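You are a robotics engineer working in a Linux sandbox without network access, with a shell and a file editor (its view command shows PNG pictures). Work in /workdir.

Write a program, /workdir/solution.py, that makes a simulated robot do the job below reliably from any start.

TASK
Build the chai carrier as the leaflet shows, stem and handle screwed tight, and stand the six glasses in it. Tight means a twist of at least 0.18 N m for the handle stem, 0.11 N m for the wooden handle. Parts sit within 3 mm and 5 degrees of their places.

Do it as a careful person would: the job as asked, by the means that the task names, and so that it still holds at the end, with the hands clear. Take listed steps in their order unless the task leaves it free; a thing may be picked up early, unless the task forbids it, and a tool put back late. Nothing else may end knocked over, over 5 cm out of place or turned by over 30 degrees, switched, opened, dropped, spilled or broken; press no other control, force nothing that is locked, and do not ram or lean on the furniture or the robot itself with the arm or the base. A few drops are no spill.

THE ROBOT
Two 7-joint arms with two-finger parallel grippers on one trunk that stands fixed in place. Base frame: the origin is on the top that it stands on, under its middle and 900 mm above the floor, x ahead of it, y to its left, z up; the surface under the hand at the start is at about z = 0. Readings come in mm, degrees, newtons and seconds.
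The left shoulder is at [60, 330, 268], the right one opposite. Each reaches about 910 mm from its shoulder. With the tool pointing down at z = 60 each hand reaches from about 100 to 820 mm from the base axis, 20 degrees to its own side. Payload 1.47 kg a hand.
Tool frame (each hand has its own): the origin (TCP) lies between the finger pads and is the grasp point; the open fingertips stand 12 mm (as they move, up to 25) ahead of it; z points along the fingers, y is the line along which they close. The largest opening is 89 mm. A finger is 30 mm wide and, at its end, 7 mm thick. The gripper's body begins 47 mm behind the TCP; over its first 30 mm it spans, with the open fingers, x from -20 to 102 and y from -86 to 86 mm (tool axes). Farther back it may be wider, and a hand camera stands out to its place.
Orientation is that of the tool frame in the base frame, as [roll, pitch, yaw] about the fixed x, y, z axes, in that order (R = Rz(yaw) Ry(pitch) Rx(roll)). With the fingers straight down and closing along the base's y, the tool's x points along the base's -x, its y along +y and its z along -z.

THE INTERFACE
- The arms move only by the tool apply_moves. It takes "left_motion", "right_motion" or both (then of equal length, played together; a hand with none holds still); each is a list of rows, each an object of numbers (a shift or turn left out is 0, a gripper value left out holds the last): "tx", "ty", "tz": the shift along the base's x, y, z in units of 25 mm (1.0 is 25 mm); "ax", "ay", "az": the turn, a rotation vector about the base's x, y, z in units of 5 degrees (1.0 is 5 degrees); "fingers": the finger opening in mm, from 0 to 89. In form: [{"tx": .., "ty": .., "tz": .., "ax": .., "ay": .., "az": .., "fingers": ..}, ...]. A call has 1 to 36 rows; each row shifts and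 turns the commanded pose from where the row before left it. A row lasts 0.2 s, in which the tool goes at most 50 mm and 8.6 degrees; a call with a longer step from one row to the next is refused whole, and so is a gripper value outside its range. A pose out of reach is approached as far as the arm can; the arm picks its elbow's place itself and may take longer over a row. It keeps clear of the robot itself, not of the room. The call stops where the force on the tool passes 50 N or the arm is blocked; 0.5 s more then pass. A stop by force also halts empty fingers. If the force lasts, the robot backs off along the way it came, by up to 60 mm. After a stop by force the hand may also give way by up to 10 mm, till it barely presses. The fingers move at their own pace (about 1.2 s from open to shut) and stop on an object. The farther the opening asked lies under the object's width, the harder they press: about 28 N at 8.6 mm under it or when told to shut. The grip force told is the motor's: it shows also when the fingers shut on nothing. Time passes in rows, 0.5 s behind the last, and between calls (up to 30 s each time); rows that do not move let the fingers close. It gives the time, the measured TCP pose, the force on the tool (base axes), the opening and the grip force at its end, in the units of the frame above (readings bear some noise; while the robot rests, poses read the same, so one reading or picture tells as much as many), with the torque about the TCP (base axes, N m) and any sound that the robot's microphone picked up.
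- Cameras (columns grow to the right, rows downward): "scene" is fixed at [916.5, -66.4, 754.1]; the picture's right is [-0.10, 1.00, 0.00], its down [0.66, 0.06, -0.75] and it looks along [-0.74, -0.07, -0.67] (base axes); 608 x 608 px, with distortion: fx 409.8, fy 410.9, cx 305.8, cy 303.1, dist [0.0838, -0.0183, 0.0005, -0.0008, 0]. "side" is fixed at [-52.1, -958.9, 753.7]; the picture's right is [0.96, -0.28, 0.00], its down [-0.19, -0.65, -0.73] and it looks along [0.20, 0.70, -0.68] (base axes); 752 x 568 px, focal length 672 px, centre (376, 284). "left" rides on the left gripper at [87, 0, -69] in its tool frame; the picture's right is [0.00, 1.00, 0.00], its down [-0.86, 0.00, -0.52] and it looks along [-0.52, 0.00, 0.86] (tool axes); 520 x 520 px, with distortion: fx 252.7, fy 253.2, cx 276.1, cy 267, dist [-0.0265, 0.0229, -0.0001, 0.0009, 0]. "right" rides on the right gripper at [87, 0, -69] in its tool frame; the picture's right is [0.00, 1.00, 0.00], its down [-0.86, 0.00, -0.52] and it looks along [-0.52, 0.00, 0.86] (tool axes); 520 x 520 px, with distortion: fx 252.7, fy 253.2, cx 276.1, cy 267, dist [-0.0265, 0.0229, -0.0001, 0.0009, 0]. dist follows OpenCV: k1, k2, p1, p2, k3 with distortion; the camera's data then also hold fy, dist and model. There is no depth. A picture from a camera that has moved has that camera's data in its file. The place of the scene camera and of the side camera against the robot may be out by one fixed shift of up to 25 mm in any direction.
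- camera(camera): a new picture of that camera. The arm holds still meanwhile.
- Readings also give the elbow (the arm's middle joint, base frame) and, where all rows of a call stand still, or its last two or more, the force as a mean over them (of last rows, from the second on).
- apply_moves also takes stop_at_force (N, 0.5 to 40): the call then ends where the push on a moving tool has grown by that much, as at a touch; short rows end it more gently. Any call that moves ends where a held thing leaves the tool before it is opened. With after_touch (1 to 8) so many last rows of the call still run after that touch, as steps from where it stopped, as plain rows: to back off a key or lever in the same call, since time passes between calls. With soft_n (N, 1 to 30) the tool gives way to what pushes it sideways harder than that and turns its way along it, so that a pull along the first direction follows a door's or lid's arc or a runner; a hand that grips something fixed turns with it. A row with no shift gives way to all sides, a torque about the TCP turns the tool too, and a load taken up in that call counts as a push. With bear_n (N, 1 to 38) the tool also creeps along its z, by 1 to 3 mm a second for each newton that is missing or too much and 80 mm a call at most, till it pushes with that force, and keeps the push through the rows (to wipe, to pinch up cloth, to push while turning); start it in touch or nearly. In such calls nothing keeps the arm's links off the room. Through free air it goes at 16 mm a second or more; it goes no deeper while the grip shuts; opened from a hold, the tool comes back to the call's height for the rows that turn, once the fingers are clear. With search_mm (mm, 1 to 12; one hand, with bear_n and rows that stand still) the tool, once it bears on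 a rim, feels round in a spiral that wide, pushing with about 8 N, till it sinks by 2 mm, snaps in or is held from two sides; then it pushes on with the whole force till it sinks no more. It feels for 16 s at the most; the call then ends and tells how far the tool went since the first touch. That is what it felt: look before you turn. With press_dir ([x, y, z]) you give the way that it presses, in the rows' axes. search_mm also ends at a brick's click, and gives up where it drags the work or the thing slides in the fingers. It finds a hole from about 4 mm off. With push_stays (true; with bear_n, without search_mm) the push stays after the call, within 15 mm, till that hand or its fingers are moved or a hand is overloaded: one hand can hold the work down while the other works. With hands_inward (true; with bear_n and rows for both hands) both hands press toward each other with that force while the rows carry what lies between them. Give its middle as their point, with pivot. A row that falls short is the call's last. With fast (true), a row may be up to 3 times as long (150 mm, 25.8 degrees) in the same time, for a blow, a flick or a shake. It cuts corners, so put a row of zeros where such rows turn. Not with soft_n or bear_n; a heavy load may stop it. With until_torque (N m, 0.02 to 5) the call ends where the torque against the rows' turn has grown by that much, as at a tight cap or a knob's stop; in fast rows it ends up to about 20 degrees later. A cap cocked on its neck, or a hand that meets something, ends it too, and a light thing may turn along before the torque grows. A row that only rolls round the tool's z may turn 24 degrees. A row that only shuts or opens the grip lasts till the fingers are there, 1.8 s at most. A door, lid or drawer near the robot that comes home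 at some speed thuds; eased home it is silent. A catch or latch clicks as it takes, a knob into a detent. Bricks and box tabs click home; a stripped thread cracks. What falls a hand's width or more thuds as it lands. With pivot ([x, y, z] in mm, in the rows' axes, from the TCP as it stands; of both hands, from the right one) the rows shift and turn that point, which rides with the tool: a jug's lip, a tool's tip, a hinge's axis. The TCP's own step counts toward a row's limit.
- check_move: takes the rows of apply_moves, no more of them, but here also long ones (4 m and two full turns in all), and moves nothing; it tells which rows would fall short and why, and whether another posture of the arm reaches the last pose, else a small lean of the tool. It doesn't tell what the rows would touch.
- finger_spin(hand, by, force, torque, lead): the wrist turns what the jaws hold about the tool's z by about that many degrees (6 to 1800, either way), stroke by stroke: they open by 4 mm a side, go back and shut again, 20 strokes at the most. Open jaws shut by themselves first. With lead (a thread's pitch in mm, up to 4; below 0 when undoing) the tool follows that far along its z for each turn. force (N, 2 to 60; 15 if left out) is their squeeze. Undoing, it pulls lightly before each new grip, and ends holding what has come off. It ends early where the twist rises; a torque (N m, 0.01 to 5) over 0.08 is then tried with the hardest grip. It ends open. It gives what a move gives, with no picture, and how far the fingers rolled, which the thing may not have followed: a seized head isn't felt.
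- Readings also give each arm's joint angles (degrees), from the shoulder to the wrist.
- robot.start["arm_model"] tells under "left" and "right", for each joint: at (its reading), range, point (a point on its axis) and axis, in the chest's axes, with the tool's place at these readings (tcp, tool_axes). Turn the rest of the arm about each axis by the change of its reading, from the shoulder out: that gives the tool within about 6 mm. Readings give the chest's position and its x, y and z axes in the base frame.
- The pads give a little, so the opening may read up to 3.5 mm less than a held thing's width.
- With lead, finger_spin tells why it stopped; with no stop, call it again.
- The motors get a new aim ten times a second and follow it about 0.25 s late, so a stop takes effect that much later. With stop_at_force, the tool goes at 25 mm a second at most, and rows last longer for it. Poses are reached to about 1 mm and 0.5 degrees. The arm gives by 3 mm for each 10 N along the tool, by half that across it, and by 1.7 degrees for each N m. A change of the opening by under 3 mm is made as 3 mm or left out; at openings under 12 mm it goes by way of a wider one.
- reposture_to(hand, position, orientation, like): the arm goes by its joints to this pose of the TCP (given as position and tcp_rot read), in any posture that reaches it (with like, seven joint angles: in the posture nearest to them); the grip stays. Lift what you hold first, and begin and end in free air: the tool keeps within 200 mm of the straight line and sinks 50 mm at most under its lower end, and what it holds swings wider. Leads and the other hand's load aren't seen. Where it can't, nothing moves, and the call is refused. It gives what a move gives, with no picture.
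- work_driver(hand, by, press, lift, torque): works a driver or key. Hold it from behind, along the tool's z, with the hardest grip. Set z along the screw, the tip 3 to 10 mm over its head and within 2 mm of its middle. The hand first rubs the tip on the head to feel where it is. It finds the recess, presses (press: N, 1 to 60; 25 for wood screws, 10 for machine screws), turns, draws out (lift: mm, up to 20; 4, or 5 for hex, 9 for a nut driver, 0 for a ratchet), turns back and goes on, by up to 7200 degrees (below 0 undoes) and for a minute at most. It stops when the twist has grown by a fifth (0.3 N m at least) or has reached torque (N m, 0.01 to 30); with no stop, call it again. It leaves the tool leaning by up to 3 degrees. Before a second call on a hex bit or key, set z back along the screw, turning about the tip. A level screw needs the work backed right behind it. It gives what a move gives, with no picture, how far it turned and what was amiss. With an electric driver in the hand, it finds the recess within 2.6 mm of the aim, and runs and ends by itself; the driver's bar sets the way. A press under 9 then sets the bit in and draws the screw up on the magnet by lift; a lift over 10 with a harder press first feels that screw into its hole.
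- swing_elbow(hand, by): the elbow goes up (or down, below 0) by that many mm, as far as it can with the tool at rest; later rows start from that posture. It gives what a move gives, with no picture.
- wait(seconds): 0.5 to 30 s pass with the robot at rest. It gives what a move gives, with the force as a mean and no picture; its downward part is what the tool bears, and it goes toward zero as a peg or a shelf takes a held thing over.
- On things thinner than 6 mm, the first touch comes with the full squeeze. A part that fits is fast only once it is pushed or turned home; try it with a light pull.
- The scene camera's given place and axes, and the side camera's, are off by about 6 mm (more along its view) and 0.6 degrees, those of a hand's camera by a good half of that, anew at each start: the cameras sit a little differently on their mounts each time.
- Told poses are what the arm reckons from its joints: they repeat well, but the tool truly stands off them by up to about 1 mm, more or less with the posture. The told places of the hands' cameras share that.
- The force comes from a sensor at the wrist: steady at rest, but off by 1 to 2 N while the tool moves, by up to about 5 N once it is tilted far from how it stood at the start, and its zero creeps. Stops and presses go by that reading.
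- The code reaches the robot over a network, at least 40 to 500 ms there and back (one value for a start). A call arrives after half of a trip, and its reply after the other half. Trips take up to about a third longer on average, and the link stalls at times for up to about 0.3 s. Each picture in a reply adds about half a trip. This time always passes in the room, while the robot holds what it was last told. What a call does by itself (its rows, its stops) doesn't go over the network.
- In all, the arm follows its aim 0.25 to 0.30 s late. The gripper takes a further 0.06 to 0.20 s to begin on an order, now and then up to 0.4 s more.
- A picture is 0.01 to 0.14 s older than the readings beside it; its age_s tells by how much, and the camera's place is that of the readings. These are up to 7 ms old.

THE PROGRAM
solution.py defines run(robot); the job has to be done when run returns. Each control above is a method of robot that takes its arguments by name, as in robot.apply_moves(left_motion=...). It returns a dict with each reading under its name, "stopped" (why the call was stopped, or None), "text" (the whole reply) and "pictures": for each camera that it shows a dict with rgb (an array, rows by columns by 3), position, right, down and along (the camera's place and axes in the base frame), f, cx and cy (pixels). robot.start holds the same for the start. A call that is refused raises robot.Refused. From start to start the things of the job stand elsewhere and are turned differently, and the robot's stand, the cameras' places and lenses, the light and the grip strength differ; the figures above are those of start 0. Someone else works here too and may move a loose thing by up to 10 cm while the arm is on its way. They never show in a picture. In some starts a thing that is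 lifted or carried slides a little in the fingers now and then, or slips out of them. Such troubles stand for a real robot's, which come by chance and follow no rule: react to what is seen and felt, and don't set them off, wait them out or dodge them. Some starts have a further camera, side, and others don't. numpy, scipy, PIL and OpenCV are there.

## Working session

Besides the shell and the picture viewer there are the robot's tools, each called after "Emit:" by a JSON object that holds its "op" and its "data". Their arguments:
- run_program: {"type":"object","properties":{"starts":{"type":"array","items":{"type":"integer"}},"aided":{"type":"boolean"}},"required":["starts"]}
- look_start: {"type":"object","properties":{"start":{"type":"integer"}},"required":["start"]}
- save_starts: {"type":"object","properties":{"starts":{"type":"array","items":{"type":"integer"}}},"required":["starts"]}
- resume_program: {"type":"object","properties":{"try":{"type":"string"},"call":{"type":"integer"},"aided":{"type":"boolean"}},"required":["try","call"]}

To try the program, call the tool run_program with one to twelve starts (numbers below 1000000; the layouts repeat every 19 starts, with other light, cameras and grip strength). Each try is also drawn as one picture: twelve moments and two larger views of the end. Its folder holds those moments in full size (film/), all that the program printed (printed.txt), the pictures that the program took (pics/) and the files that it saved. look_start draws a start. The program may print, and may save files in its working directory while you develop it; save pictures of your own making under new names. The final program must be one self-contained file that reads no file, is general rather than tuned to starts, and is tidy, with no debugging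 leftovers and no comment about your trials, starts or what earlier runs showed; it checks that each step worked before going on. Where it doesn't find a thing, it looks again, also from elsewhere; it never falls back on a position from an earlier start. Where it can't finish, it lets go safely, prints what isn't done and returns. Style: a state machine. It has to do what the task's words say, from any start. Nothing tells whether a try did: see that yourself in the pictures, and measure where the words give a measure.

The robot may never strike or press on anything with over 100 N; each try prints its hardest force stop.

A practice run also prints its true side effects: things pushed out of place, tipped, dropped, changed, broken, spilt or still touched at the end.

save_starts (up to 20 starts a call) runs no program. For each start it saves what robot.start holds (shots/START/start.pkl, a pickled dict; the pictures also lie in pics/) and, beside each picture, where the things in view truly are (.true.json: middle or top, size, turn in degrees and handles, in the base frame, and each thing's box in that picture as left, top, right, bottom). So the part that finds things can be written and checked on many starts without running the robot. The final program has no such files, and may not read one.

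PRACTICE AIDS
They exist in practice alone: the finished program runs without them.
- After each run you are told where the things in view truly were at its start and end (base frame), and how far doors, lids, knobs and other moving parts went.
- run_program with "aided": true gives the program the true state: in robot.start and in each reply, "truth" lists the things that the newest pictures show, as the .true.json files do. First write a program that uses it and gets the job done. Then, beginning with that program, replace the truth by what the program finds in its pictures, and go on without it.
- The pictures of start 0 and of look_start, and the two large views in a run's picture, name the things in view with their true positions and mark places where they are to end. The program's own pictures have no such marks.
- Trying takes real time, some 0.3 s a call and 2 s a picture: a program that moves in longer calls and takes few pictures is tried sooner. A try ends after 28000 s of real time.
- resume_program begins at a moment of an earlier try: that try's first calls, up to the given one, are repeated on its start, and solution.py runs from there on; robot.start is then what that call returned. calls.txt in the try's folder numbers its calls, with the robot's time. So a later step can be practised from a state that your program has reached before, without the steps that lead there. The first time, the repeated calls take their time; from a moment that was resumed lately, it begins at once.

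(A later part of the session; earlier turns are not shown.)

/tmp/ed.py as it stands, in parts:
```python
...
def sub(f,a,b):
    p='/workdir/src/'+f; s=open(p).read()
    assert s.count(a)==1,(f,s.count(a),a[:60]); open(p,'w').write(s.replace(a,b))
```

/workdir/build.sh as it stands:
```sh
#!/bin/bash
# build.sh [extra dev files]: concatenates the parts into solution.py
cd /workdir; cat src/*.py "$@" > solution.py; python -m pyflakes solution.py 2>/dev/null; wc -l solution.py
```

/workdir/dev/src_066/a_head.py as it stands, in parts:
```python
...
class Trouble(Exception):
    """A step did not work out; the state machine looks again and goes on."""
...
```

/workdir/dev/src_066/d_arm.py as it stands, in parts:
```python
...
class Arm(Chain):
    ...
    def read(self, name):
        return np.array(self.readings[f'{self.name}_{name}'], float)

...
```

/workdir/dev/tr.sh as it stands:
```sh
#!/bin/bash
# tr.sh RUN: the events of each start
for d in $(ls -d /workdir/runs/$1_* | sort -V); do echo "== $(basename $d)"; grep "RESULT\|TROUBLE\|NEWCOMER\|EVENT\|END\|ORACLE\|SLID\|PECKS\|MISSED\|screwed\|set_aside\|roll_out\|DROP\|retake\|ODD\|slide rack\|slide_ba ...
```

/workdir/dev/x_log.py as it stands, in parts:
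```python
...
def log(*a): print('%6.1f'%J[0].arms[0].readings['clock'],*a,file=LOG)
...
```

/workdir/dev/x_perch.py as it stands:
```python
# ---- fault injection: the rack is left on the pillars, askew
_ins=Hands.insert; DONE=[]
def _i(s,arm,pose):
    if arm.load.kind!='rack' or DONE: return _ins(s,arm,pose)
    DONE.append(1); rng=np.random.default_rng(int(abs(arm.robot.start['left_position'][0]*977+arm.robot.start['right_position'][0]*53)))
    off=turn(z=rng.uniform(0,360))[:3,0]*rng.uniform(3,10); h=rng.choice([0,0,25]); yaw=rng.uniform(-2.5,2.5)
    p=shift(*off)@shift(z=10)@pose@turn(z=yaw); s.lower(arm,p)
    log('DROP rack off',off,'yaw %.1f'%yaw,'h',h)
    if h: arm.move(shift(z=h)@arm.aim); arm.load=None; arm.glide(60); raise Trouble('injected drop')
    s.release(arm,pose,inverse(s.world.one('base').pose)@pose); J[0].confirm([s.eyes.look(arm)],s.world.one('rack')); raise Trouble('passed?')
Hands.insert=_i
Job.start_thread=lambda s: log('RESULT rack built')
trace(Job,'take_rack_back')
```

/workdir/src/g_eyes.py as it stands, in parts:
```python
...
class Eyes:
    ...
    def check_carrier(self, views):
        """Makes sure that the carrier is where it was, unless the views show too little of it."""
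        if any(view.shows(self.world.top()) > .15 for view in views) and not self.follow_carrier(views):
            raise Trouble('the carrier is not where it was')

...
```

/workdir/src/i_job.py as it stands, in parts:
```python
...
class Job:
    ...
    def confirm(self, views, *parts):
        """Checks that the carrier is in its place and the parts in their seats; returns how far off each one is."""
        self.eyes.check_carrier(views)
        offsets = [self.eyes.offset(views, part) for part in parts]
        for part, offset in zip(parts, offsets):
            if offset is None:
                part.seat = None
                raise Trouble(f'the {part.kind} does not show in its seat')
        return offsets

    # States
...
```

Emit:
{"op": "run_program", "data": {"starts": [289,290,291,292,293,444], "aided": true}}

```text
start 289: the program ran to its end; ended at 405 s after 224 calls; force stops 0; side effects: none; picture: runs/071_start289/film.png
truly, at the start (base frame, mm): carrier base middle [200.0, -84.0, 39.0], turned 89.0 degrees; glass rack middle [246.0, -407.0, 23.0], turned -92.0 degrees; brass pillar middle [429.0, -280.0, 36.0], turned 90.0 degrees; brass pillar middle [429.0, -320.0, 36.0], turned 90.0 degrees; brass pillar middle [429.0, -360.0, 36.0], turned 90.0 degrees; brass pillar middle [429.0, -400.0, 36.0], turned 90.0 degrees; chai glass middle [150.0, 234.0, 43.0], turned -39.0 degrees; chai glass middle [194.0, 102.0, 43.0], turned 174.0 degrees; chai glass middle [289.0, 99.0, 43.0], turned -74.0 degrees; chai glass middle [408.0, -1.0, 43.0], turned 105.0 degrees; chai glass middle [422.0, 258.0, 43.0], turned 98.0 degrees; chai glass middle [248.0, 209.0, 43.0], turned 36.0 degrees; handle stem middle [393.0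, -100.0, 13.0], turned 68.0 degrees; wooden handle middle [429.0, -452.0, 32.0], turned 0.0 degrees; leaflet middle [604.0, 50.0, 133.0], turned -89.0 degrees; parts board middle [429.0, -370.0, 12.0], turned -90.0 degrees
truly, at the end (base frame, mm): carrier base middle [198.0, -85.0, 39.0], turned 89.0 degrees; glass rack middle [204.0, -83.0, 80.0], turned 88.0 degrees; brass pillar middle [272.0, 31.0, 36.0], turned 130.0 degrees; brass pillar middle [128.0, 34.0, 36.0], turned 47.0 degrees; brass pillar middle [268.0, -205.0, 36.0], turned 165.0 degrees; brass pillar middle [124.0, -202.0, 36.0], turned -136.0 degrees; chai glass middle [150.0, 234.0, 43.0], turned -39.0 degrees; chai glass middle [194.0, 102.0, 43.0], turned 174.0 degrees; chai glass middle [289.0, 99.0, 43.0], turned -74.0 degrees; chai glass middle [408.0, -1.0, 43.0], turned 105.0 degrees; chai glass middle [422.0, 258.0, 43.0], turned 98.0 degrees; chai glass middle [248.0, 209.0, 43.0], turned 36.0 degrees; handle stem middle [380.0, -121.0, 45.0], turned 176.0 degrees; wooden handle middle [428.0, -452.0, 32.0], turned 0.0 degrees; leaflet middle [604.0, 50.0, 133.0], turned -89.0 degrees
truly, parts that move: spray bottle trigger turns from 0 (shut) to 20 (open) degrees: -0 at the start, -0 to -0 on the way, -0 at the end
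troubles 1

start 290: the program ran to its end; ended at 382 s after 228 calls; force stops 0; side effects: none; picture: runs/071_start290/film.png
truly, at the start (base frame, mm): carrier base middle [220.0, -56.0, 39.0], turned -7.0 degrees; glass rack middle [243.0, -347.0, 23.0], turned -69.0 degrees; brass pillar middle [429.0, -180.0, 36.0], turned 90.0 degrees; brass pillar middle [429.0, -220.0, 36.0], turned 90.0 degrees; brass pillar middle [429.0, -260.0, 36.0], turned 90.0 degrees; brass pillar middle [429.0, -300.0, 36.0], turned 90.0 degrees; chai glass middle [190.0, 123.0, 43.0], turned -155.0 degrees; chai glass middle [235.0, 437.0, 43.0], turned 175.0 degrees; chai glass middle [83.0, 170.0, 43.0], turned 114.0 degrees; chai glass middle [356.0, 220.0, 43.0], turned -152.0 degrees; chai glass middle [395.0, 304.0, 43.0], turned 179.0 degrees; chai glass middle [288.0, 317.0, 43.0], turned 150.0 degrees; handle stem middle [242.0, 226.0, 13.0], turned -167.0 degrees; wooden handle middle [429.0, -352.0, 32.0], turned 0.0 degrees; leaflet middle [593.0, 148.0, 133.0], turned -97.0 degrees; watering can middle [650.0, -220.0, 105.0], turned 160.0 degrees
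truly, at the end (base frame, mm): carrier base middle [220.0, -55.0, 39.0], turned -7.0 degrees; glass rack middle [220.0, -55.0, 59.0], turned -7.0 degrees; brass pillar middle [328.0, -141.0, 36.0], turned 134.0 degrees; brass pillar middle [346.0, 2.0, 36.0], turned 126.0 degrees; brass pillar middle [111.0, 30.0, 36.0], turned -18.0 degrees; brass pillar middle [94.0, -113.0, 36.0], turned -162.0 degrees; chai glass middle [190.0, 123.0, 43.0], turned -155.0 degrees; chai glass middle [235.0, 437.0, 43.0], turned 175.0 degrees; chai glass middle [83.0, 170.0, 43.0], turned 114.0 degrees; chai glass middle [356.0, 220.0, 43.0], turned -152.0 degrees; chai glass middle [395.0, 304.0, 43.0], turned 179.0 degrees; chai glass middle [288.0, 317.0, 43.0], turned 150.0 degrees; handle stem middle [334.0, 106.0, 45.0], turned -36.0 degrees; wooden handle middle [429.0, -352.0, 32.0], turned 0.0 degrees; parts board middle [429.0, -270.0, 12.0], turned -90.0 degrees; watering can middle [650.0, -220.0, 105.0], turned 160.0 degrees
truly, parts that move: spray bottle trigger turns from 0 (shut) to 20 (open) degrees: -0 at the start, -0 to -0 on the way, -0 at the end
troubles 1

start 291: the program ran to its end; ended at 514 s after 315 calls; force stops 0; side effects: none; picture: runs/071_start291/film.png
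truly, at the start (base frame, mm): carrier base middle [264.0, -110.0, 39.0], turned -92.0 degrees; glass rack middle [239.0, -436.0, 23.0], turned -107.0 degrees; brass pillar middle [427.0, -281.0, 36.0], turned 89.0 degrees; brass pillar middle [426.0, -321.0, 36.0], turned 89.0 degrees; brass pillar middle [426.0, -361.0, 36.0], turned 89.0 degrees; brass pillar middle [425.0, -401.0, 36.0], turned 89.0 degrees; chai glass middle [131.0, 163.0, 43.0], turned -2.0 degrees; chai glass middle [308.0, 261.0, 43.0], turned 82.0 degrees; chai glass middle [416.0, 57.0, 43.0], turned -105.0 degrees; chai glass middle [334.0, 124.0, 43.0], turned 3.0 degrees; chai glass middle [121.0, 59.0, 43.0], turned -168.0 degrees; chai glass middle [416.0, 244.0, 43.0], turned 175.0 degrees; handle stem middle [423.0, 322.0, 13.0], turned 24.0 degrees; wooden handle middle [424.0, -453.0, 32.0], turned -1.0 degrees; leaflet middle [607.0, 44.0, 133.0], turned -89.0 degrees; watering can middle [650.0, -320.0, 105.0], turned 160.0 degrees
truly, at the end (base frame, mm): carrier base middle [262.0, -110.0, 39.0], turned -92.0 degrees; glass rack middle [262.0, -110.0, 59.0], turned 88.0 degrees; brass pillar middle [330.0, -230.0, 36.0], turned 105.0 degrees; brass pillar middle [338.0, 5.0, 36.0], turned -148.0 degrees; brass pillar middle [194.0, 11.0, 36.0], turned -142.0 degrees; brass pillar middle [186.0, -225.0, 36.0], turned -106.0 degrees; chai glass middle [131.0, 163.0, 43.0], turned -2.0 degrees; chai glass middle [308.0, 261.0, 43.0], turned 82.0 degrees; chai glass middle [416.0, 57.0, 43.0], turned -105.0 degrees; chai glass middle [334.0, 124.0, 43.0], turned 3.0 degrees; chai glass middle [121.0, 59.0, 43.0], turned -168.0 degrees; chai glass middle [416.0, 244.0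, 43.0], turned 175.0 degrees; handle stem middle [215.0, 106.0, 45.0], turned -40.0 degrees; wooden handle middle [424.0, -453.0, 32.0], turned 0.0 degrees; leaflet middle [607.0, 44.0, 133.0], turned -89.0 degrees; parts board middle [425.0, -371.0, 12.0], turned -90.0 degrees
truly, parts that move: spray bottle trigger turns from 0 (shut) to 20 (open) degrees: -0 at the start, -0 to -0 on the way, -0 at the end
troubles 1

start 292: the program ran to its end; ended at 553 s after 313 calls; force stops 0; side effects: none; picture: runs/071_start292/film.png
truly, at the start (base frame, mm): carrier base middle [304.0, -204.0, 39.0], turned -90.0 degrees; glass rack middle [253.0, -496.0, 23.0], turned -89.0 degrees; brass pillar middle [429.0, -380.0, 36.0], turned 90.0 degrees; brass pillar middle [429.0, -420.0, 36.0], turned 90.0 degrees; brass pillar middle [429.0, -460.0, 36.0], turned 90.0 degrees; brass pillar middle [429.0, -500.0, 36.0], turned 90.0 degrees; chai glass middle [376.0, 26.0, 43.0], turned 98.0 degrees; chai glass middle [116.0, -120.0, 43.0], turned -78.0 degrees; chai glass middle [126.0, -10.0, 43.0], turned 55.0 degrees; chai glass middle [249.0, 268.0, 43.0], turned 177.0 degrees; chai glass middle [332.0, 161.0, 43.0], turned -165.0 degrees; chai glass middle [257.0, 49.0, 43.0], turned 62.0 degrees; handle stem middle [21.0, -158.0, 13.0], turned 122.0 degrees; wooden handle middle [429.0, -552.0, 32.0], turned 0.0 degrees; leaflet middle [579.0, -73.0, 133.0], turned -82.0 degrees; parts board middle [429.0, -470.0, 12.0], turned -90.0 degrees
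truly, at the end (base frame, mm): carrier base middle [303.0, -206.0, 39.0], turned -90.0 degrees; glass rack middle [303.0, -206.0, 59.0], turned 90.0 degrees; brass pillar middle [374.0, -324.0, 36.0], turned 98.0 degrees; brass pillar middle [376.0, -88.0, 36.0], turned 34.0 degrees; brass pillar middle [232.0, -88.0, 36.0], turned -153.0 degrees; brass pillar middle [230.0, -324.0, 36.0], turned -136.0 degrees; chai glass middle [376.0, 26.0, 43.0], turned 98.0 degrees; chai glass middle [116.0, -120.0, 43.0], turned -78.0 degrees; chai glass middle [126.0, -10.0, 43.0], turned 55.0 degrees; chai glass middle [249.0, 268.0, 43.0], turned 177.0 degrees; chai glass middle [332.0, 161.0, 43.0], turned -165.0 degrees; chai glass middle [257.0, 49.0, 43.0], turned 62.0 degrees; handle stem middle [169.0, 119.0, 45.0], turned 9.0 degrees; wooden handle middle [429.0, -552.0, 32.0], turned 0.0 degrees; leaflet middle [579.0, -73.0, 133.0], turned -82.0 degrees; parts board middle [428.0, -470.0, 12.0], turned -90.0 degrees
truly, parts that move: spray bottle trigger turns from 0 (shut) to 20 (open) degrees: -0 at the start, -0 to -0 on the way, -0 at the end
troubles 1

start 293: the program ran to its end; ended at 390 s after 244 calls; force stops 0; side effects: none; picture: runs/071_start293/film.png
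truly, at the start (base frame, mm): carrier base middle [262.0, -197.0, 39.0], turned -91.0 degrees; glass rack middle [225.0, -536.0, 23.0], turned -110.0 degrees; brass pillar middle [429.0, -380.0, 36.0], turned 90.0 degrees; brass pillar middle [429.0, -420.0, 36.0], turned 90.0 degrees; brass pillar middle [429.0, -460.0, 36.0], turned 90.0 degrees; brass pillar middle [429.0, -500.0, 36.0], turned 90.0 degrees; chai glass middle [175.0, 12.0, 43.0], turned -138.0 degrees; chai glass middle [304.0, 78.0, 43.0], turned -4.0 degrees; chai glass middle [422.0, -223.0, 43.0], turned -162.0 degrees; chai glass middle [349.0, -11.0, 43.0], turned 175.0 degrees; chai glass middle [414.0, 116.0, 43.0], turned 106.0 degrees; chai glass middle [366.0, 257.0, 43.0], turned 54.0 degrees; handle stem middle [206.0, 193.0, 13.0], turned -179.0 degrees; wooden handle middle [429.0, -552.0, 32.0], turned 0.0 degrees; watering can middle [650.0, -420.0, 105.0], turned 160.0 degrees; leaflet middle [594.0, -59.0, 133.0], turned -92.0 degrees
truly, at the end (base frame, mm): carrier base middle [286.0, -197.0, 39.0], turned -91.0 degrees; glass rack middle [287.0, -197.0, 69.0], turned 87.0 degrees; brass pillar middle [357.0, -316.0, 36.0], turned 88.0 degrees; brass pillar middle [359.0, -80.0, 36.0], turned 105.0 degrees; brass pillar middle [215.0, -78.0, 36.0], turned 37.0 degrees; brass pillar middle [212.0, -314.0, 36.0], turned -152.0 degrees; chai glass middle [175.0, 12.0, 43.0], turned -138.0 degrees; chai glass middle [304.0, 78.0, 43.0], turned -4.0 degrees; chai glass middle [422.0, -223.0, 43.0], turned -162.0 degrees; chai glass middle [349.0, -11.0, 43.0], turned 175.0 degrees; chai glass middle [414.0, 116.0, 43.0], turned 106.0 degrees; chai glass middle [366.0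, 257.0, 43.0], turned 54.0 degrees; handle stem middle [109.0, -90.0, 45.0], turned -7.0 degrees; wooden handle middle [429.0, -552.0, 32.0], turned 0.0 degrees; leaflet middle [594.0, -59.0, 133.0], turned -92.0 degrees
truly, parts that move: spray bottle trigger turns from 0 (shut) to 20 (open) degrees: -0 at the start, -0 to -0 on the way, -0 at the end
troubles 1

start 444: the program ran to its end; ended at 525 s after 302 calls; force stops 0; side effects: none; picture: runs/071_start444/film.png
truly, at the start (base frame, mm): carrier base middle [304.0, -204.0, 39.0], turned -90.0 degrees; glass rack middle [253.0, -496.0, 23.0], turned -89.0 degrees; brass pillar middle [429.0, -380.0, 36.0], turned 90.0 degrees; brass pillar middle [429.0, -420.0, 36.0], turned 90.0 degrees; brass pillar middle [429.0, -460.0, 36.0], turned 90.0 degrees; brass pillar middle [429.0, -500.0, 36.0], turned 90.0 degrees; chai glass middle [376.0, 26.0, 43.0], turned 98.0 degrees; chai glass middle [116.0, -120.0, 43.0], turned -78.0 degrees; chai glass middle [126.0, -10.0, 43.0], turned 55.0 degrees; chai glass middle [249.0, 269.0, 43.0], turned 177.0 degrees; chai glass middle [332.0, 161.0, 43.0], turned -165.0 degrees; chai glass middle [257.0, 49.0, 43.0], turned 62.0 degrees; handle stem middle [21.0, -158.0, 13.0], turned 122.0 degrees; wooden handle middle [429.0, -552.0, 32.0], turned 0.0 degrees; leaflet middle [579.0, -73.0, 133.0], turned -82.0 degrees; watering can middle [650.0, -420.0, 105.0], turned 160.0 degrees
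truly, at the end (base frame, mm): carrier base middle [304.0, -204.0, 39.0], turned -90.0 degrees; glass rack middle [304.0, -204.0, 59.0], turned 90.0 degrees; brass pillar middle [375.0, -322.0, 36.0], turned 23.0 degrees; brass pillar middle [375.0, -86.0, 36.0], turned 146.0 degrees; brass pillar middle [232.0, -86.0, 36.0], turned -126.0 degrees; brass pillar middle [232.0, -322.0, 36.0], turned -169.0 degrees; chai glass middle [376.0, 26.0, 43.0], turned 98.0 degrees; chai glass middle [116.0, -120.0, 43.0], turned -78.0 degrees; chai glass middle [126.0, -10.0, 43.0], turned 55.0 degrees; chai glass middle [249.0, 269.0, 43.0], turned 177.0 degrees; chai glass middle [332.0, 161.0, 43.0], turned -165.0 degrees; chai glass middle [257.0, 49.0, 43.0], turned 62.0 degrees; handle stem middle [169.0, 119.0, 45.0], turned 7.0 degrees; wooden handle middle [428.0, -552.0, 32.0], turned 1.0 degrees; leaflet middle [579.0, -73.0, 133.0], turned -82.0 degrees; parts board middle [427.0, -470.0, 12.0], turned -89.0 degrees
truly, parts that move: spray bottle trigger turns from 0 (shut) to 20 (open) degrees: -0 at the start, -0 to -0 on the way, -0 at the end
troubles 1
```

```bash
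cd /workdir && for s in 289 290 293; do echo == $s; grep -A22 "DROP" runs/071_start$s/log.txt | cut -c1-230; done; for s in 291 292 444; do grep "DROP\|TROUBLE\|ODD\|shows rack\|take_rack\|SLID" runs/071_start$s/log.txt | cut -c1-150; done
```

```text
== 289
 352.2 DROP rack off [5.4 1.9 0. ] yaw -2.0 h 0
 355.5   picture 34 confirm
 355.5   follow deck[197. -86.  31.] LOST score 0.07 seen 0.74
 355.5 TROUBLE in fit_part : the carrier is not where it was
 355.5 recover
 360.2 survey
 382.9   follow deck[197. -86.  31.] LOST score 0.20 seen 1.00
 404.5   follow deck[197. -86.  31.] LOST score 0.21 seen 1.00
 404.5   parts True base[197. -86.  39.] rack[197. -86.  59.]* pillar[ 123. -202.   36.]* pillar[ 267. -205.   36.]* pillar[127.  34.  36.]* pillar[271.  31.  36.]* handle[ 427. -453.   32.] stem[ 380. -120.   45.] glass[408.  -0.
 404.5   ODD rack [204.0, -83.0, 80.0] yaw 88.0 tilt 11 miss 22 pic 40
 404.5 clear_site
 404.5 RESULT rack built
 404.5 END troubles 1 real 541 cpu 44
== 290
 336.6 DROP rack off [-4.5  2.3  0. ] yaw -0.9 h 25
 338.7 TROUBLE in fit_part : injected drop
 338.7 recover
 342.0 survey
 361.9   follow base[219. -57.  39.] LOST score 0.23 seen 1.00
 381.5   follow base[219. -57.  39.] LOST score 0.23 seen 1.00
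 381.5   shows rack[219. -57.  59.] True score 0.43 [-0.5  1.8 -1.4] true-est [ 0.6  2.  -0. ] yaw -7.0 est 173.1 tilt 0
 381.5   parts True base[219. -57.  39.] pillar[111.  29.  36.]* pillar[  94. -114.   36.]* pillar[345.   0.  36.]* pillar[ 328. -143.   36.]* rack[219. -57.  59.]* handle[ 428. -353.   32.] stem[333. 106.  45.] glass[234. 438.  4
 381.5 clear_site
 381.5 RESULT rack built
 381.5 END troubles 1 real 521 cpu 44
== 293
 346.3 DROP rack off [3.2 1.  0. ] yaw -1.8 h 0
 349.1   picture 35 confirm
 349.1   follow deck[ 285. -198.   31.] LOST score 0.19 seen 0.78
 349.1 TROUBLE in fit_part : the carrier is not where it was
 349.1 recover
 351.9 survey
 371.5   follow deck[ 285. -198.   31.] moved [ 2.  -4.5]  score 0.33 seen 1.00
 390.2   follow deck[ 287. -202.   31.] moved [-0.5  4.7]  score 0.36 seen 1.00
 390.2   parts True base[ 286. -198.   39.] rack[ 286. -198.   59.]* pillar[ 353. -319.   36.]* pillar[ 209. -312.   36.]* pillar[219. -77.  36.]* pillar[363. -83.  36.]* handle[ 428. -553.   32.] stem[108. -89.  45.] glass[414. 1
 390.2   ODD rack [287.0, -197.0, 69.0] yaw 87.0 tilt 0 miss 10 pic 41
 390.2   ODD pillar [357.0, -316.0, 36.0] yaw 88.0 tilt 0 miss 5 pic 41
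 390.2   ODD pillar [359.0, -80.0, 36.0] yaw 105.0 tilt 0 miss 5 pic 41
 390.2   ODD pillar [215.0, -78.0, 36.0] yaw 37.0 tilt 0 miss 5 pic 41
 390.2 clear_site
 390.2 RESULT rack built
 390.2 END troubles 1 real 513 cpu 41
 139.3   lowered 3.0 SLID [-0.1  0.4] F [-0.5  0.   0.1]
 340.4   lowered 12.2 SLID [0.2 0. ] F [ 0.  -0.1 -0.4]
 340.4 DROP rack off [-5.1 -0.6  0. ] yaw 2.4 h 25
 342.6 TROUBLE in fit_part : injected drop
 388.3   ODD rack [256.0, -109.0, 80.0] yaw 88.0 tilt 10 miss 1 pic 39
 388.3 take_rack_back
 513.6   shows rack[ 262. -110.   59.] True score 0.57 [-0.  -0.2 -0.4] true-est [ 0.2  0.2 -0. ] yaw 88.0 est -92.1 tilt 0
 372.4   lowered 12.4 SLID [0.1 0.4] F [-0.9 -0.9  0.4]
 372.4 DROP rack off [-6.3  1.1  0. ] yaw -1.2 h 25
 375.2 TROUBLE in fit_part : injected drop
 420.7   ODD rack [296.0, -206.0, 80.0] yaw 89.0 tilt 10 miss 1 pic 39
 420.7 take_rack_back
 552.2   shows rack[ 303. -207.   59.] True score 0.60 [-0.1  0.   0.5] true-est [0.1 1.2 0. ] yaw 90.0 est -90.2 tilt 0
 220.8   lowered 22.5 SLID [-0.1  0.1] F [-0.4  0.2  0.5]
 347.9   lowered 12.3 SLID [ 0.3 -0. ] F [0.  0.1 0.1]
 347.9 DROP rack off [8.7 2.9 0. ] yaw -2.4 h 25
 350.2 TROUBLE in fit_part : injected drop
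 396.0   ODD rack [313.0, -201.0, 80.0] yaw 86.0 tilt 11 miss 1 pic 39
 396.0 take_rack_back
 524.2   shows rack[ 303. -203.   59.] True score 0.47 [0.1 0.2 0.2] true-est [ 0.6 -0.6  0. ] yaw 90.0 est -90.0 tilt 0
```

```bash
cd /workdir && export OMP_NUM_THREADS=1 && grep -n "check_carrier" src/*.py && python - <<'E'
exec(open('/tmp/ed.py').read())
sub('i_job.py','''        self.eyes.check_carrier(views)
        offsets = [self.eyes.offset(views, part) for part in parts]
        for part, offset in zip(parts, offsets):
            if offset is None:
                part.seat = None
                raise Trouble(f'the {part.kind} does not show in its seat')
        return offsets
''','''        doubtful = parts
        try:
            self.eyes.check_carrier(views)
            offsets = [self.eyes.offset(views, part) for part in parts]
            doubtful = [part for part, offset in zip(parts, offsets) if offset is None]
        finally:
            for part in doubtful:
                part.seat = None
        if doubtful:
            raise Trouble(f'the {doubtful[0].kind} does not show in its seat')
        return offsets
''')
E
./build.sh dev/x_log.py dev/x_perch.py dev/x_odd.py
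```

```text
src/g_eyes.py:150:    def check_carrier(self, views):
src/h_hands.py:83:                self.eyes.check_carrier([view])
src/i_job.py:94:        self.eyes.check_carrier(views)
1951 solution.py
```

Emit:
{"op": "run_program", "data": {"starts": [289,293,294,295,296,297], "aided": true}}

```text
start 289: the program ran to its end; ended at 545 s after 301 calls; force stops 0; side effects: none; picture: runs/072_start289/film.png
truly, at the start (base frame, mm): carrier base middle [200.0, -84.0, 39.0], turned 89.0 degrees; glass rack middle [246.0, -407.0, 23.0], turned -92.0 degrees; brass pillar middle [429.0, -280.0, 36.0], turned 90.0 degrees; brass pillar middle [429.0, -320.0, 36.0], turned 90.0 degrees; brass pillar middle [429.0, -360.0, 36.0], turned 90.0 degrees; brass pillar middle [429.0, -400.0, 36.0], turned 90.0 degrees; chai glass middle [150.0, 234.0, 43.0], turned -39.0 degrees; chai glass middle [194.0, 102.0, 43.0], turned 174.0 degrees; chai glass middle [289.0, 99.0, 43.0], turned -74.0 degrees; chai glass middle [408.0, -1.0, 43.0], turned 105.0 degrees; chai glass middle [422.0, 258.0, 43.0], turned 98.0 degrees; chai glass middle [248.0, 209.0, 43.0], turned 36.0 degrees; handle stem middle [393.0, -100.0, 13.0], turned 68.0 degrees; wooden handle middle [429.0, -452.0, 32.0], turned 0.0 degrees; leaflet middle [604.0, 50.0, 133.0], turned -89.0 degrees; parts board middle [429.0, -370.0, 12.0], turned -90.0 degrees
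truly, at the end (base frame, mm): carrier base middle [199.0, -84.0, 39.0], turned 89.0 degrees; glass rack middle [198.0, -85.0, 59.0], turned 89.0 degrees; brass pillar middle [273.0, 32.0, 36.0], turned 62.0 degrees; brass pillar middle [129.0, 35.0, 36.0], turned 92.0 degrees; brass pillar middle [268.0, -204.0, 36.0], turned 127.0 degrees; brass pillar middle [124.0, -201.0, 36.0], turned -102.0 degrees; chai glass middle [150.0, 234.0, 43.0], turned -39.0 degrees; chai glass middle [194.0, 102.0, 43.0], turned 174.0 degrees; chai glass middle [289.0, 99.0, 43.0], turned -74.0 degrees; chai glass middle [408.0, -1.0, 43.0], turned 105.0 degrees; chai glass middle [422.0, 258.0, 43.0], turned 98.0 degrees; chai glass middle [248.0, 209.0, 43.0], turned 36.0 degrees; handle stem middle [382.0, -122.0, 45.0], turned 130.0 degrees; wooden handle middle [428.0, -452.0, 32.0], turned 0.0 degrees; leaflet middle [604.0, 50.0, 133.0], turned -89.0 degrees; plate rest middle [245.0, -407.0, 10.0], turned -92.0 degrees
truly, parts that move: spray bottle trigger turns from 0 (shut) to 20 (open) degrees: -0 at the start, -0 to -0 on the way, -0 at the end
troubles 1

start 293: the program ran to its end; ended at 521 s after 331 calls; force stops 0; side effects: none; picture: runs/072_start293/film.png
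truly, at the start (base frame, mm): carrier base middle [262.0, -197.0, 39.0], turned -91.0 degrees; glass rack middle [225.0, -536.0, 23.0], turned -110.0 degrees; brass pillar middle [429.0, -380.0, 36.0], turned 90.0 degrees; brass pillar middle [429.0, -420.0, 36.0], turned 90.0 degrees; brass pillar middle [429.0, -460.0, 36.0], turned 90.0 degrees; brass pillar middle [429.0, -500.0, 36.0], turned 90.0 degrees; chai glass middle [175.0, 12.0, 43.0], turned -138.0 degrees; chai glass middle [304.0, 78.0, 43.0], turned -4.0 degrees; chai glass middle [422.0, -223.0, 43.0], turned -162.0 degrees; chai glass middle [349.0, -11.0, 43.0], turned 175.0 degrees; chai glass middle [414.0, 116.0, 43.0], turned 106.0 degrees; chai glass middle [366.0, 257.0, 43.0], turned 54.0 degrees; handle stem middle [206.0, 193.0, 13.0], turned -179.0 degrees; wooden handle middle [429.0, -552.0, 32.0], turned 0.0 degrees; watering can middle [650.0, -420.0, 105.0], turned 160.0 degrees; leaflet middle [594.0, -59.0, 133.0], turned -92.0 degrees
truly, at the end (base frame, mm): carrier base middle [284.0, -197.0, 39.0], turned -91.0 degrees; glass rack middle [284.0, -198.0, 59.0], turned -91.0 degrees; brass pillar middle [354.0, -316.0, 36.0], turned -147.0 degrees; brass pillar middle [358.0, -81.0, 36.0], turned -117.0 degrees; brass pillar middle [214.0, -78.0, 36.0], turned -115.0 degrees; brass pillar middle [210.0, -314.0, 36.0], turned -122.0 degrees; chai glass middle [175.0, 12.0, 43.0], turned -138.0 degrees; chai glass middle [304.0, 78.0, 43.0], turned -4.0 degrees; chai glass middle [422.0, -223.0, 43.0], turned -162.0 degrees; chai glass middle [349.0, -11.0, 43.0], turned 175.0 degrees; chai glass middle [414.0, 116.0, 43.0], turned 106.0 degrees; chai glass middle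 [366.0, 257.0, 43.0], turned 54.0 degrees; handle stem middle [109.0, -90.0, 45.0], turned -8.0 degrees; wooden handle middle [429.0, -552.0, 32.0], turned 0.0 degrees; leaflet middle [594.0, -59.0, 133.0], turned -92.0 degrees; parts board middle [428.0, -470.0, 12.0], turned -90.0 degrees
truly, parts that move: spray bottle trigger turns from 0 (shut) to 20 (open) degrees: -0 at the start, -0 to -0 on the way, -0 at the end
troubles 1

start 294: the program ran to its end; ended at 478 s after 296 calls; force stops 0; side effects: none; picture: runs/072_start294/film.png
truly, at the start (base frame, mm): carrier base middle [258.0, -251.0, 39.0], turned 179.0 degrees; glass rack middle [221.0, -543.0, 23.0], turned -100.0 degrees; brass pillar middle [429.0, -380.0, 36.0], turned 90.0 degrees; brass pillar middle [429.0, -420.0, 36.0], turned 90.0 degrees; brass pillar middle [429.0, -460.0, 36.0], turned 90.0 degrees; brass pillar middle [429.0, -500.0, 36.0], turned 90.0 degrees; chai glass middle [132.0, 160.0, 43.0], turned 144.0 degrees; chai glass middle [306.0, -88.0, 43.0], turned -178.0 degrees; chai glass middle [389.0, 22.0, 43.0], turned 69.0 degrees; chai glass middle [254.0, 70.0, 43.0], turned 167.0 degrees; chai glass middle [406.0, 234.0, 43.0], turned 172.0 degrees; chai glass middle [108.0, -1.0, 43.0], turned 133.0 degrees; handle stem middle [213.0, -114.0, 13.0], turned -14.0 degrees; wooden handle middle [429.0, -552.0, 32.0], turned 0.0 degrees; parts board middle [429.0, -470.0, 12.0], turned -90.0 degrees; watering can middle [650.0, -420.0, 105.0], turned 160.0 degrees
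truly, at the end (base frame, mm): carrier base middle [294.0, -253.0, 39.0], turned -161.0 degrees; glass rack middle [294.0, -252.0, 59.0], turned 19.0 degrees; brass pillar middle [382.0, -145.0, 36.0], turned 128.0 degrees; brass pillar middle [429.0, -281.0, 36.0], turned 102.0 degrees; brass pillar middle [206.0, -360.0, 36.0], turned -175.0 degrees; brass pillar middle [159.0, -223.0, 36.0], turned -106.0 degrees; chai glass middle [132.0, 160.0, 43.0], turned 144.0 degrees; chai glass middle [306.0, -88.0, 43.0], turned -178.0 degrees; chai glass middle [389.0, 22.0, 43.0], turned 69.0 degrees; chai glass middle [254.0, 70.0, 43.0], turned 167.0 degrees; chai glass middle [406.0, 234.0, 43.0], turned 172.0 degrees; chai glass middle [108.0, -1.0, 43.0], turned 133.0 degrees; handle stem middle [275.0, 180.0, 45.0], turned 91.0 degrees; wooden handle middle [429.0, -552.0, 32.0], turned 0.0 degrees; parts board middle [429.0, -470.0, 12.0], turned -90.0 degrees; plate rest middle [222.0, -542.0, 10.0], turned -100.0 degrees
truly, parts that move: spray bottle trigger turns from 0 (shut) to 20 (open) degrees: -0 at the start, -0 to -0 on the way, -0 at the end
troubles 1

start 295: the program ran to its end; ended at 562 s after 307 calls; force stops 0; side effects: none; picture: runs/072_start295/film.png
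truly, at the start (base frame, mm): carrier base middle [245.0, -251.0, 39.0], turned -89.0 degrees; glass rack middle [153.0, -533.0, 23.0], turned -87.0 degrees; brass pillar middle [379.0, -430.0, 36.0], turned 90.0 degrees; brass pillar middle [379.0, -470.0, 36.0], turned 90.0 degrees; brass pillar middle [379.0, -510.0, 36.0], turned 90.0 degrees; brass pillar middle [379.0, -550.0, 36.0], turned 90.0 degrees; chai glass middle [232.0, 11.0, 43.0], turned -42.0 degrees; chai glass middle [317.0, 198.0, 43.0], turned 148.0 degrees; chai glass middle [335.0, -54.0, 43.0], turned 69.0 degrees; chai glass middle [327.0, 75.0, 43.0], turned 12.0 degrees; chai glass middle [16.0, -144.0, 43.0], turned 111.0 degrees; chai glass middle [108.0, 115.0, 43.0], turned -52.0 degrees; handle stem middle [174.0, 214.0, 13.0], turned -34.0 degrees; wooden handle middle [379.0, -602.0, 32.0], turned 0.0 degrees; leaflet middle [544.0, -35.0, 133.0], turned -87.0 degrees; spray bottle trigger middle [718.0, -144.0, 225.0], turned to -0.0 degrees (shut 0.0, open 20.0)
truly, at the end (base frame, mm): carrier base middle [294.0, -215.0, 39.0], turned -99.0 degrees; glass rack middle [294.0, -215.0, 59.0], turned 81.0 degrees; brass pillar middle [347.0, -342.0, 36.0], turned 89.0 degrees; brass pillar middle [241.0, -88.0, 36.0], turned -124.0 degrees; brass pillar middle [383.0, -110.0, 36.0], turned -12.0 degrees; brass pillar middle [205.0, -320.0, 36.0], turned -111.0 degrees; chai glass middle [232.0, 11.0, 43.0], turned -42.0 degrees; chai glass middle [317.0, 198.0, 43.0], turned 148.0 degrees; chai glass middle [335.0, -54.0, 43.0], turned 69.0 degrees; chai glass middle [327.0, 75.0, 43.0], turned 12.0 degrees; chai glass middle [16.0, -144.0, 43.0], turned 111.0 degrees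; chai glass middle [108.0, 115.0, 43.0], turned -52.0 degrees; handle stem middle [139.0, -59.0, 45.0], turned -30.0 degrees; wooden handle middle [379.0, -602.0, 32.0], turned 0.0 degrees; leaflet middle [544.0, -35.0, 133.0], turned -87.0 degrees; parts board middle [379.0, -520.0, 12.0], turned -90.0 degrees
truly, parts that move: spray bottle trigger turns from 0 (shut) to 20 (open) degrees: -0 at the start, -0 to -0 on the way, -0 at the end
troubles 1

start 296: the program ran to its end; ended at 515 s after 303 calls; force stops 0; side effects: none; picture: runs/072_start296/film.png
truly, at the start (base frame, mm): carrier base middle [262.0, -207.0, 39.0], turned -89.0 degrees; glass rack middle [236.0, -521.0, 23.0], turned -90.0 degrees; brass pillar middle [429.0, -380.0, 36.0], turned 90.0 degrees; brass pillar middle [429.0, -420.0, 36.0], turned 90.0 degrees; brass pillar middle [429.0, -460.0, 36.0], turned 90.0 degrees; brass pillar middle [429.0, -500.0, 36.0], turned 90.0 degrees; chai glass middle [100.0, 39.0, 43.0], turned 76.0 degrees; chai glass middle [404.0, -88.0, 43.0], turned -4.0 degrees; chai glass middle [279.0, 63.0, 43.0], turned 40.0 degrees; chai glass middle [414.0, 196.0, 43.0], turned -113.0 degrees; chai glass middle [381.0, 89.0, 43.0], turned 178.0 degrees; chai glass middle [248.0, 211.0, 43.0], turned 69.0 degrees; handle stem middle [122.0, 129.0, 13.0], turned -174.0 degrees; wooden handle middle [429.0, -552.0, 32.0], turned 0.0 degrees; leaflet middle [602.0, -66.0, 133.0], turned -88.0 degrees; spray bottle trigger middle [767.0, -94.0, 225.0], turned to -0.0 degrees (shut 0.0, open 20.0)
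truly, at the end (base frame, mm): carrier base middle [285.0, -194.0, 39.0], turned -88.0 degrees; glass rack middle [284.0, -194.0, 59.0], turned 92.0 degrees; brass pillar middle [359.0, -310.0, 36.0], turned 131.0 degrees; brass pillar middle [209.0, -78.0, 36.0], turned -154.0 degrees; brass pillar middle [353.0, -74.0, 36.0], turned 174.0 degrees; brass pillar middle [215.0, -314.0, 36.0], turned -165.0 degrees; chai glass middle [100.0, 39.0, 43.0], turned 76.0 degrees; chai glass middle [404.0, -88.0, 43.0], turned -4.0 degrees; chai glass middle [279.0, 63.0, 43.0], turned 40.0 degrees; chai glass middle [414.0, 196.0, 43.0], turned -113.0 degrees; chai glass middle [381.0, 89.0, 43.0], turned 178.0 degrees; chai glass middle [248.0, 211.0, 43.0], turned 69.0 degrees; handle stem middle [109.0, -90.0, 45.0], turned -30.0 degrees; wooden handle middle [428.0, -551.0, 32.0], turned 1.0 degrees; leaflet middle [602.0, -66.0, 133.0], turned -88.0 degrees; parts board middle [427.0, -469.0, 12.0], turned -89.0 degrees
truly, parts that move: spray bottle trigger turns from 0 (shut) to 20 (open) degrees: -0 at the start, -0 to -0 on the way, -0 at the end
troubles 1

start 297: the program ran to its end; ended at 365 s after 233 calls; force stops 0; side effects: none; picture: runs/072_start297/film.png
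truly, at the start (base frame, mm): carrier base middle [274.0, -200.0, 39.0], turned -90.0 degrees; glass rack middle [267.0, -524.0, 23.0], turned -79.0 degrees; brass pillar middle [429.0, -380.0, 36.0], turned 90.0 degrees; brass pillar middle [429.0, -420.0, 36.0], turned 90.0 degrees; brass pillar middle [429.0, -460.0, 36.0], turned 90.0 degrees; brass pillar middle [429.0, -500.0, 36.0], turned 90.0 degrees; chai glass middle [313.0, 267.0, 43.0], turned -5.0 degrees; chai glass middle [80.0, -85.0, 43.0], turned -47.0 degrees; chai glass middle [224.0, 102.0, 43.0], turned -76.0 degrees; chai glass middle [422.0, -269.0, 43.0], turned 34.0 degrees; chai glass middle [355.0, 33.0, 43.0], turned -130.0 degrees; chai glass middle [141.0, 61.0, 43.0], turned -80.0 degrees; handle stem middle [148.0, -223.0, 13.0], turned -125.0 degrees; wooden handle middle [429.0, -552.0, 32.0], turned 0.0 degrees; leaflet middle [592.0, -51.0, 133.0], turned -89.0 degrees; parts board middle [429.0, -470.0, 12.0], turned -90.0 degrees
truly, at the end (base frame, mm): carrier base middle [273.0, -200.0, 39.0], turned -90.0 degrees; glass rack middle [273.0, -200.0, 59.0], turned 90.0 degrees; brass pillar middle [344.0, -318.0, 36.0], turned 25.0 degrees; brass pillar middle [345.0, -82.0, 36.0], turned -179.0 degrees; brass pillar middle [201.0, -82.0, 36.0], turned 168.0 degrees; brass pillar middle [201.0, -318.0, 36.0], turned -137.0 degrees; chai glass middle [313.0, 267.0, 43.0], turned -5.0 degrees; chai glass middle [80.0, -85.0, 43.0], turned -47.0 degrees; chai glass middle [224.0, 102.0, 43.0], turned -76.0 degrees; chai glass middle [422.0, -269.0, 43.0], turned 34.0 degrees; chai glass middle [355.0, 33.0, 43.0], turned -130.0 degrees; chai glass middle [141.0, 61.0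, 43.0], turned -80.0 degrees; handle stem middle [214.0, 1.0, 45.0], turned -81.0 degrees; wooden handle middle [429.0, -552.0, 32.0], turned 0.0 degrees; leaflet middle [592.0, -51.0, 133.0], turned -89.0 degrees
truly, parts that move: spray bottle trigger turns from 0 (shut) to 20 (open) degrees: -0 at the start, -0 to -0 on the way, -0 at the end
troubles 1
```

```bash
cd /workdir && export OMP_NUM_THREADS=1 && ./dev/tr.sh 072 110 | grep -v "PECKS\|refusals\|set_aside\|slide" | head -50; python - <<'E'
import glob,re,collections,numpy as np
D=collections.defaultdict(list)
for f in glob.glob('/workdir/runs/0[4-7]*/log.txt'):
    for l in open(f):
        m=re.search(r'follow (\w+)\[.*?\] (moved|LOST).*score ([-\d.]+) seen',l)
        if m and m[2]=='moved': D['follow '+m[1]].append((float(m[3]),f[14:-8]))
        m=re.search(r'shows (\w+)\[.*?\] (True|False) score ([-\d.]+)',l)
        if m and m[1]!='pillar' and m[2]=='True': D['shows '+m[1]].append((float(m[3]),f[14:-8]))
for k,v in sorted(D.items()):
    v.sort(); print(k,len(v),np.percentile([a for a,_ in v],[1,5,50]).round(2),v[:3])
E
```

```text
== 072_start289
 353.3   lowered 12.5 SLID [0.8 0.4] F [ 0.2  0.2 -1. ]
 353.3 DROP rack off [5.4 1.9 0. ] yaw -2.0 h 0
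 357.3 TROUBLE in fit_part : the carrier is not where it was
 405.2   ODD rack [205.0, -84.0, 80.0] yaw 87.0 tilt 10 miss 1 pic 40
 544.8 RESULT rack built
 544.8 END troubles 1 real 741 cpu 55
== 072_start293
 362.4   lowered 12.4 SLID [0.9 0.1] F [-0.1 -0.6  0.2]
 362.4 DROP rack off [3.2 1.  0. ] yaw -1.8 h 0
 365.1 TROUBLE in fit_part : the carrier is not where it was
 405.3   ODD rack [289.0, -196.0, 80.0] yaw 88.0 tilt 13 miss 1 pic 41
 521.3 RESULT rack built
 521.3 END troubles 1 real 715 cpu 52
== 072_start294
 318.2   lowered 12.6 SLID [ 0.7 -0.1] F [-0.1  0.   0.1]
 318.2 DROP rack off [-4.   2.5  0. ] yaw 1.3 h 25
 320.4 TROUBLE in fit_part : injected drop
 360.8   ODD rack [291.0, -248.0, 80.0] yaw 20.0 tilt 10 miss 2 pic 38
 477.6 RESULT rack built
 477.6 END troubles 1 real 630 cpu 48
== 072_start295
 365.2   lowered 12.2 SLID [0.3 0.3] F [ 0.1  0.8 -0.9]
 365.2 DROP rack off [-6.3 -0.   0. ] yaw -2.4 h 0
 368.9 TROUBLE in fit_part : the carrier is not where it was
 416.5   ODD rack [288.0, -215.0, 80.0] yaw 79.0 tilt 11 miss 1 pic 39
 561.7 RESULT rack built
 561.7 END troubles 1 real 729 cpu 47
== 072_start296
 342.1   lowered 12.4 SLID [ 0.8 -0.2] F [-0.2  0.2  0.1]
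 342.1 DROP rack off [-6.   0.4  0. ] yaw -1.2 h 0
 345.1 TROUBLE in fit_part : the carrier is not where it was
 388.4   ODD rack [278.0, -194.0, 80.0] yaw 91.0 tilt 10 miss 1 pic 39
 514.2 RESULT rack built
 514.2 END troubles 1 real 668 cpu 48
== 072_start297
 322.6   lowered 12.4 SLID [ 0.2 -0.1] F [ 0.6 -0.2 -0.2]
 322.6 DROP rack off [-1.4 -2.9  0. ] yaw -0.2 h 0
 325.4 TROUBLE in fit_part : passed?
 365.0 RESULT rack built
 365.0 END troubles 1 real 508 cpu 39
follow base 1808 [0.54 0.58 0.68] [(0.39, '051_start267'), (0.42, '071_start444'), (0.47, '071_start444')]
follow deck 519 [0.4  0.47 0.58] [(0.33, '071_start293'), (0.36, '071_start293'), (0.39, '044_start254')]
follow glass 211 [0.26 0.29 0.4 ] [(0.21, '057_start288'), (0.21, '057_start288'), (0.26, '044_start252')]
follow handle 36 [0.49 0.6  0.69] [(0.45, '044_start251'), (0.56, '044_start252'), (0.61, '057_start288')]
follow pillar 538 [0.35 0.48 0.64] [(0.27, '055_start276'), (0.28, '051_start264'), (0.29, '052_start264')]
follow rack 97 [0.45 0.5  0.65] [(0.45, '071_start291'), (0.45, '072_start295'), (0.48, '070_start441')]
follow stem 191 [0.48 0.62 0.71] [(0.44, '041_start232'), (0.47, '042_start232'), (0.48, '042_start241')]
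shows glass 299 [0.23 0.31 0.53] [(0.16, '044_start254'), (0.16, '044_start254'), (0.17, '044_start254')]
shows rack 63 [0.43 0.45 0.55] [(0.43, '057_start287'), (0.43, '071_start290'), (0.44, '042_start233')]
```

```bash
cd /workdir && ./build.sh && cp solution.py dev/final_073.py && awk 'length>120' solution.py | wc -l && python -c "import ast;ast.parse(open('solution.py').read())" && diff dev/final_066.py solution.py; cat dev/ends.py; head -c 900 dev/ends058.txt
```

```text
1844 solution.py
0
100a101
> PERCH = 40  # a loose rack that lies higher than this is on the pillars
1184c1185
<         if score < .55:
---
>         if score < CONTRAST['base']:
1222a1224,1230
>     def perched(self, views):
>         """The rack if it lies on the pillars without being seated, as a list of one or none."""
>         over = self.world.one('base').pose @ shift(z=62)
>         pose, score, seen = best_of(fit(Thing('rack', over @ turn(y=tilt)), views, (14, 8, 4, 2, 2),
>                                         (20, 20, 8, 4, 6, 10)) for tilt in (0, 10, -10))
>         return [Thing('rack', pose)] * bool(score > CONTRAST['rack'] and seen > .6 and pose[2, 3] > PERCH)
> 
1248a1257,1258
>         if world.built('pillar') and not world.built('rack'):
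>             known += self.perched(views)
1274,1275c1284,1287
<         pose, score, _ = best_of(fit(Thing('rack', arm.pose @ slip @ arm.hold), [view], (12, 6, 2, 2),
<                                      (5, 2, 5, 1, 8, 2), arm.pose) for slip in slips)
---
>         sightings = [fit(Thing('rack', arm.pose @ slip @ arm.hold), [view], (12, 6, 2, 2), (5, 2, 5, 1, 8, 2), arm.pose)
>                      for slip in slips]
>         # It is likelier to have sagged than to have risen.
>         pose, score, _ = max(sightings, key=lambda found: found.score - .07 * ((found.pose - held)[2, 3] > 2))
1375a1388,1389
>         if arm.load.kind == 'rack':
>             self.eyes.inspect(arm)
1405,1406d1418
<         if arm.load.kind == 'rack':
<             self.eyes.inspect(arm)
1614a1627,1628
>         if any(rack.place[2] > PERCH for rack in self.world.loose('rack')):
>             return self.take_rack_back
1671,1674c1685,1691
<         self.eyes.check_carrier(views)
<         offsets = [self.eyes.offset(views, part) for part in parts]
<         for part, offset in zip(parts, offsets):
<             if offset is None:
---
>         doubtful = parts
>         try:
>             self.eyes.check_carrier(views)
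>             offsets = [self.eyes.offset(views, part) for part in parts]
>             doubtful = [part for part, offset in zip(parts, offsets) if offset is None]
>         finally:
>             for part in doubtful:
1676c1693,1694
<                 raise Trouble(f'the {part.kind} does not show in its seat')
---
>         if doubtful:
>             raise Trouble(f'the {doubtful[0].kind} does not show in its seat')
1730a1749,1759
> 
>     def take_rack_back(self):
>         """Lifts a rack that lies askew on the pillars back onto its rest, to begin with it anew."""
>         rack = self.world.one('rack')
>         targets = [(0, pose) for pose in rack.likenesses(self.world.one('rest').pose @ shift(z=20))]
>         plan = self.planner.plan(rack, targets)
>         if not plan:
>             raise Trouble('no grip lifts the rack off the pillars')
>         self.hands.pick(rack, plan)
>         self.hands.set_down(plan.arm, self.hands.carry(plan.arm, targets))
>         return self.survey
import numpy as np,sys
# start: base(x,y,yaw) rack(x,y,yaw) 4 pillars 6 glasses stem handle(x,y,yaw)
def check(s,b,r,ps,gs,st,h):
    best=None
    pts=np.array(ps+gs,float)
    def loc(p,c,a): 
        a=np.radians(a); return (np.array(p,float)-c)@np.array([[np.cos(a),-np.sin(a)],[np.sin(a),np.cos(a)]])
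    C=np.array([(x,y) for x in(-118,118) for y in(-72,72)]);P=np.array([(x,y) for x in(0,-78,78) for y in(-44,44)])
    # refine the rounded base pose within its rounding from the pillars
    for dx in np.linspace(-.5,.5,5):
      for dy in np.linspace(-.5,.5,5):
        for da in np.linspace(-.5,.5,11):
            c=np.array(b[:2])+(dx,dy);e=np.linalg.norm(loc(ps,c,b[2]+da)[:,None]-C,axis=2).min(1)
            k=(e**2).sum()+((c-st)**2).sum()
            if best is None or k<best[0]: best=(k,c,b[2]+da,e)
    _,c,a,e=best
    g=np.linalg.norm(loc(gs,c,a)[:,None]-P,axis=2); w=lambda x:(x+90)%180-90
    print(s,'pillars %.1f'%e.max(),'rack %.1f/%d°'%(np.linalg.norm(r[:2]-c),w(r[2]-b[2])),'glasses',g.min(1).round(1),'distinct',len(set(g.argmin(1))),'handle %.1f/%d°'%(np.linalg.norm(h[:2]-c),w(h[2]-b[2])))
for line in open(sys.argv[1]):
    v=[float(x) for x in line.replace('|',' ').split()]
    if v: check(int(v[0]),v[1:4],np.array(v[4:7]),[v[7+2*i:9+2*i] for i in range(4)],[v[15+2*i:17+2*i] for i in range(6)],np.array(v[27:29]),np.array(v[29:32]))
424 263 -109 -92 | 263 -109 88 | 330 -230 339 6 196 12 186 -224 | 304 -189 221 -29 219 -108 311 -32 307 -110 216 -183 | 263 -109 | 263 -109 89
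425 303 -202 -90 | 303 -201 90 | 374 -320 375 -84 232 -83 231 -319 | 259 -201 348 -201 348 -281 259 -278 260 -122 348 -124 | 303 -202 | 303 -202 89
426 272 -187 -91 | 272 -187 89 | 341 -307 346 -71 202 -68 197 -304 | 227 -267 317 -108 315 -189 229 -187 229 -108 315 -266 | 272 -187 | 272 -187 89
427 292 -251 -161 | 292 -250 19 | 380 -144 426 -280 203 -357 157 -221 | 232 -318 277 -209 306 -292 379 -266 204 -234 351 -184 | 292 -251 | 292 -251 -175
428 294 -215 -99 | 294 -215 81 | 346 -343 241 -87 383 -110 204 -319 | 251 -208 238 -285 337 -222 350 -145 264 -130 325 -301 | 294 -215 | 294 -215 80
429 286 -195 -89 | 286 -195 91 | 361 -311 211 -79 355 -76 217 -315 | 334 -273 330 -194 242 -196 245 -274 331 -116 241 -118 | 286 -195 | 286 -195 90
430 272 -20
```

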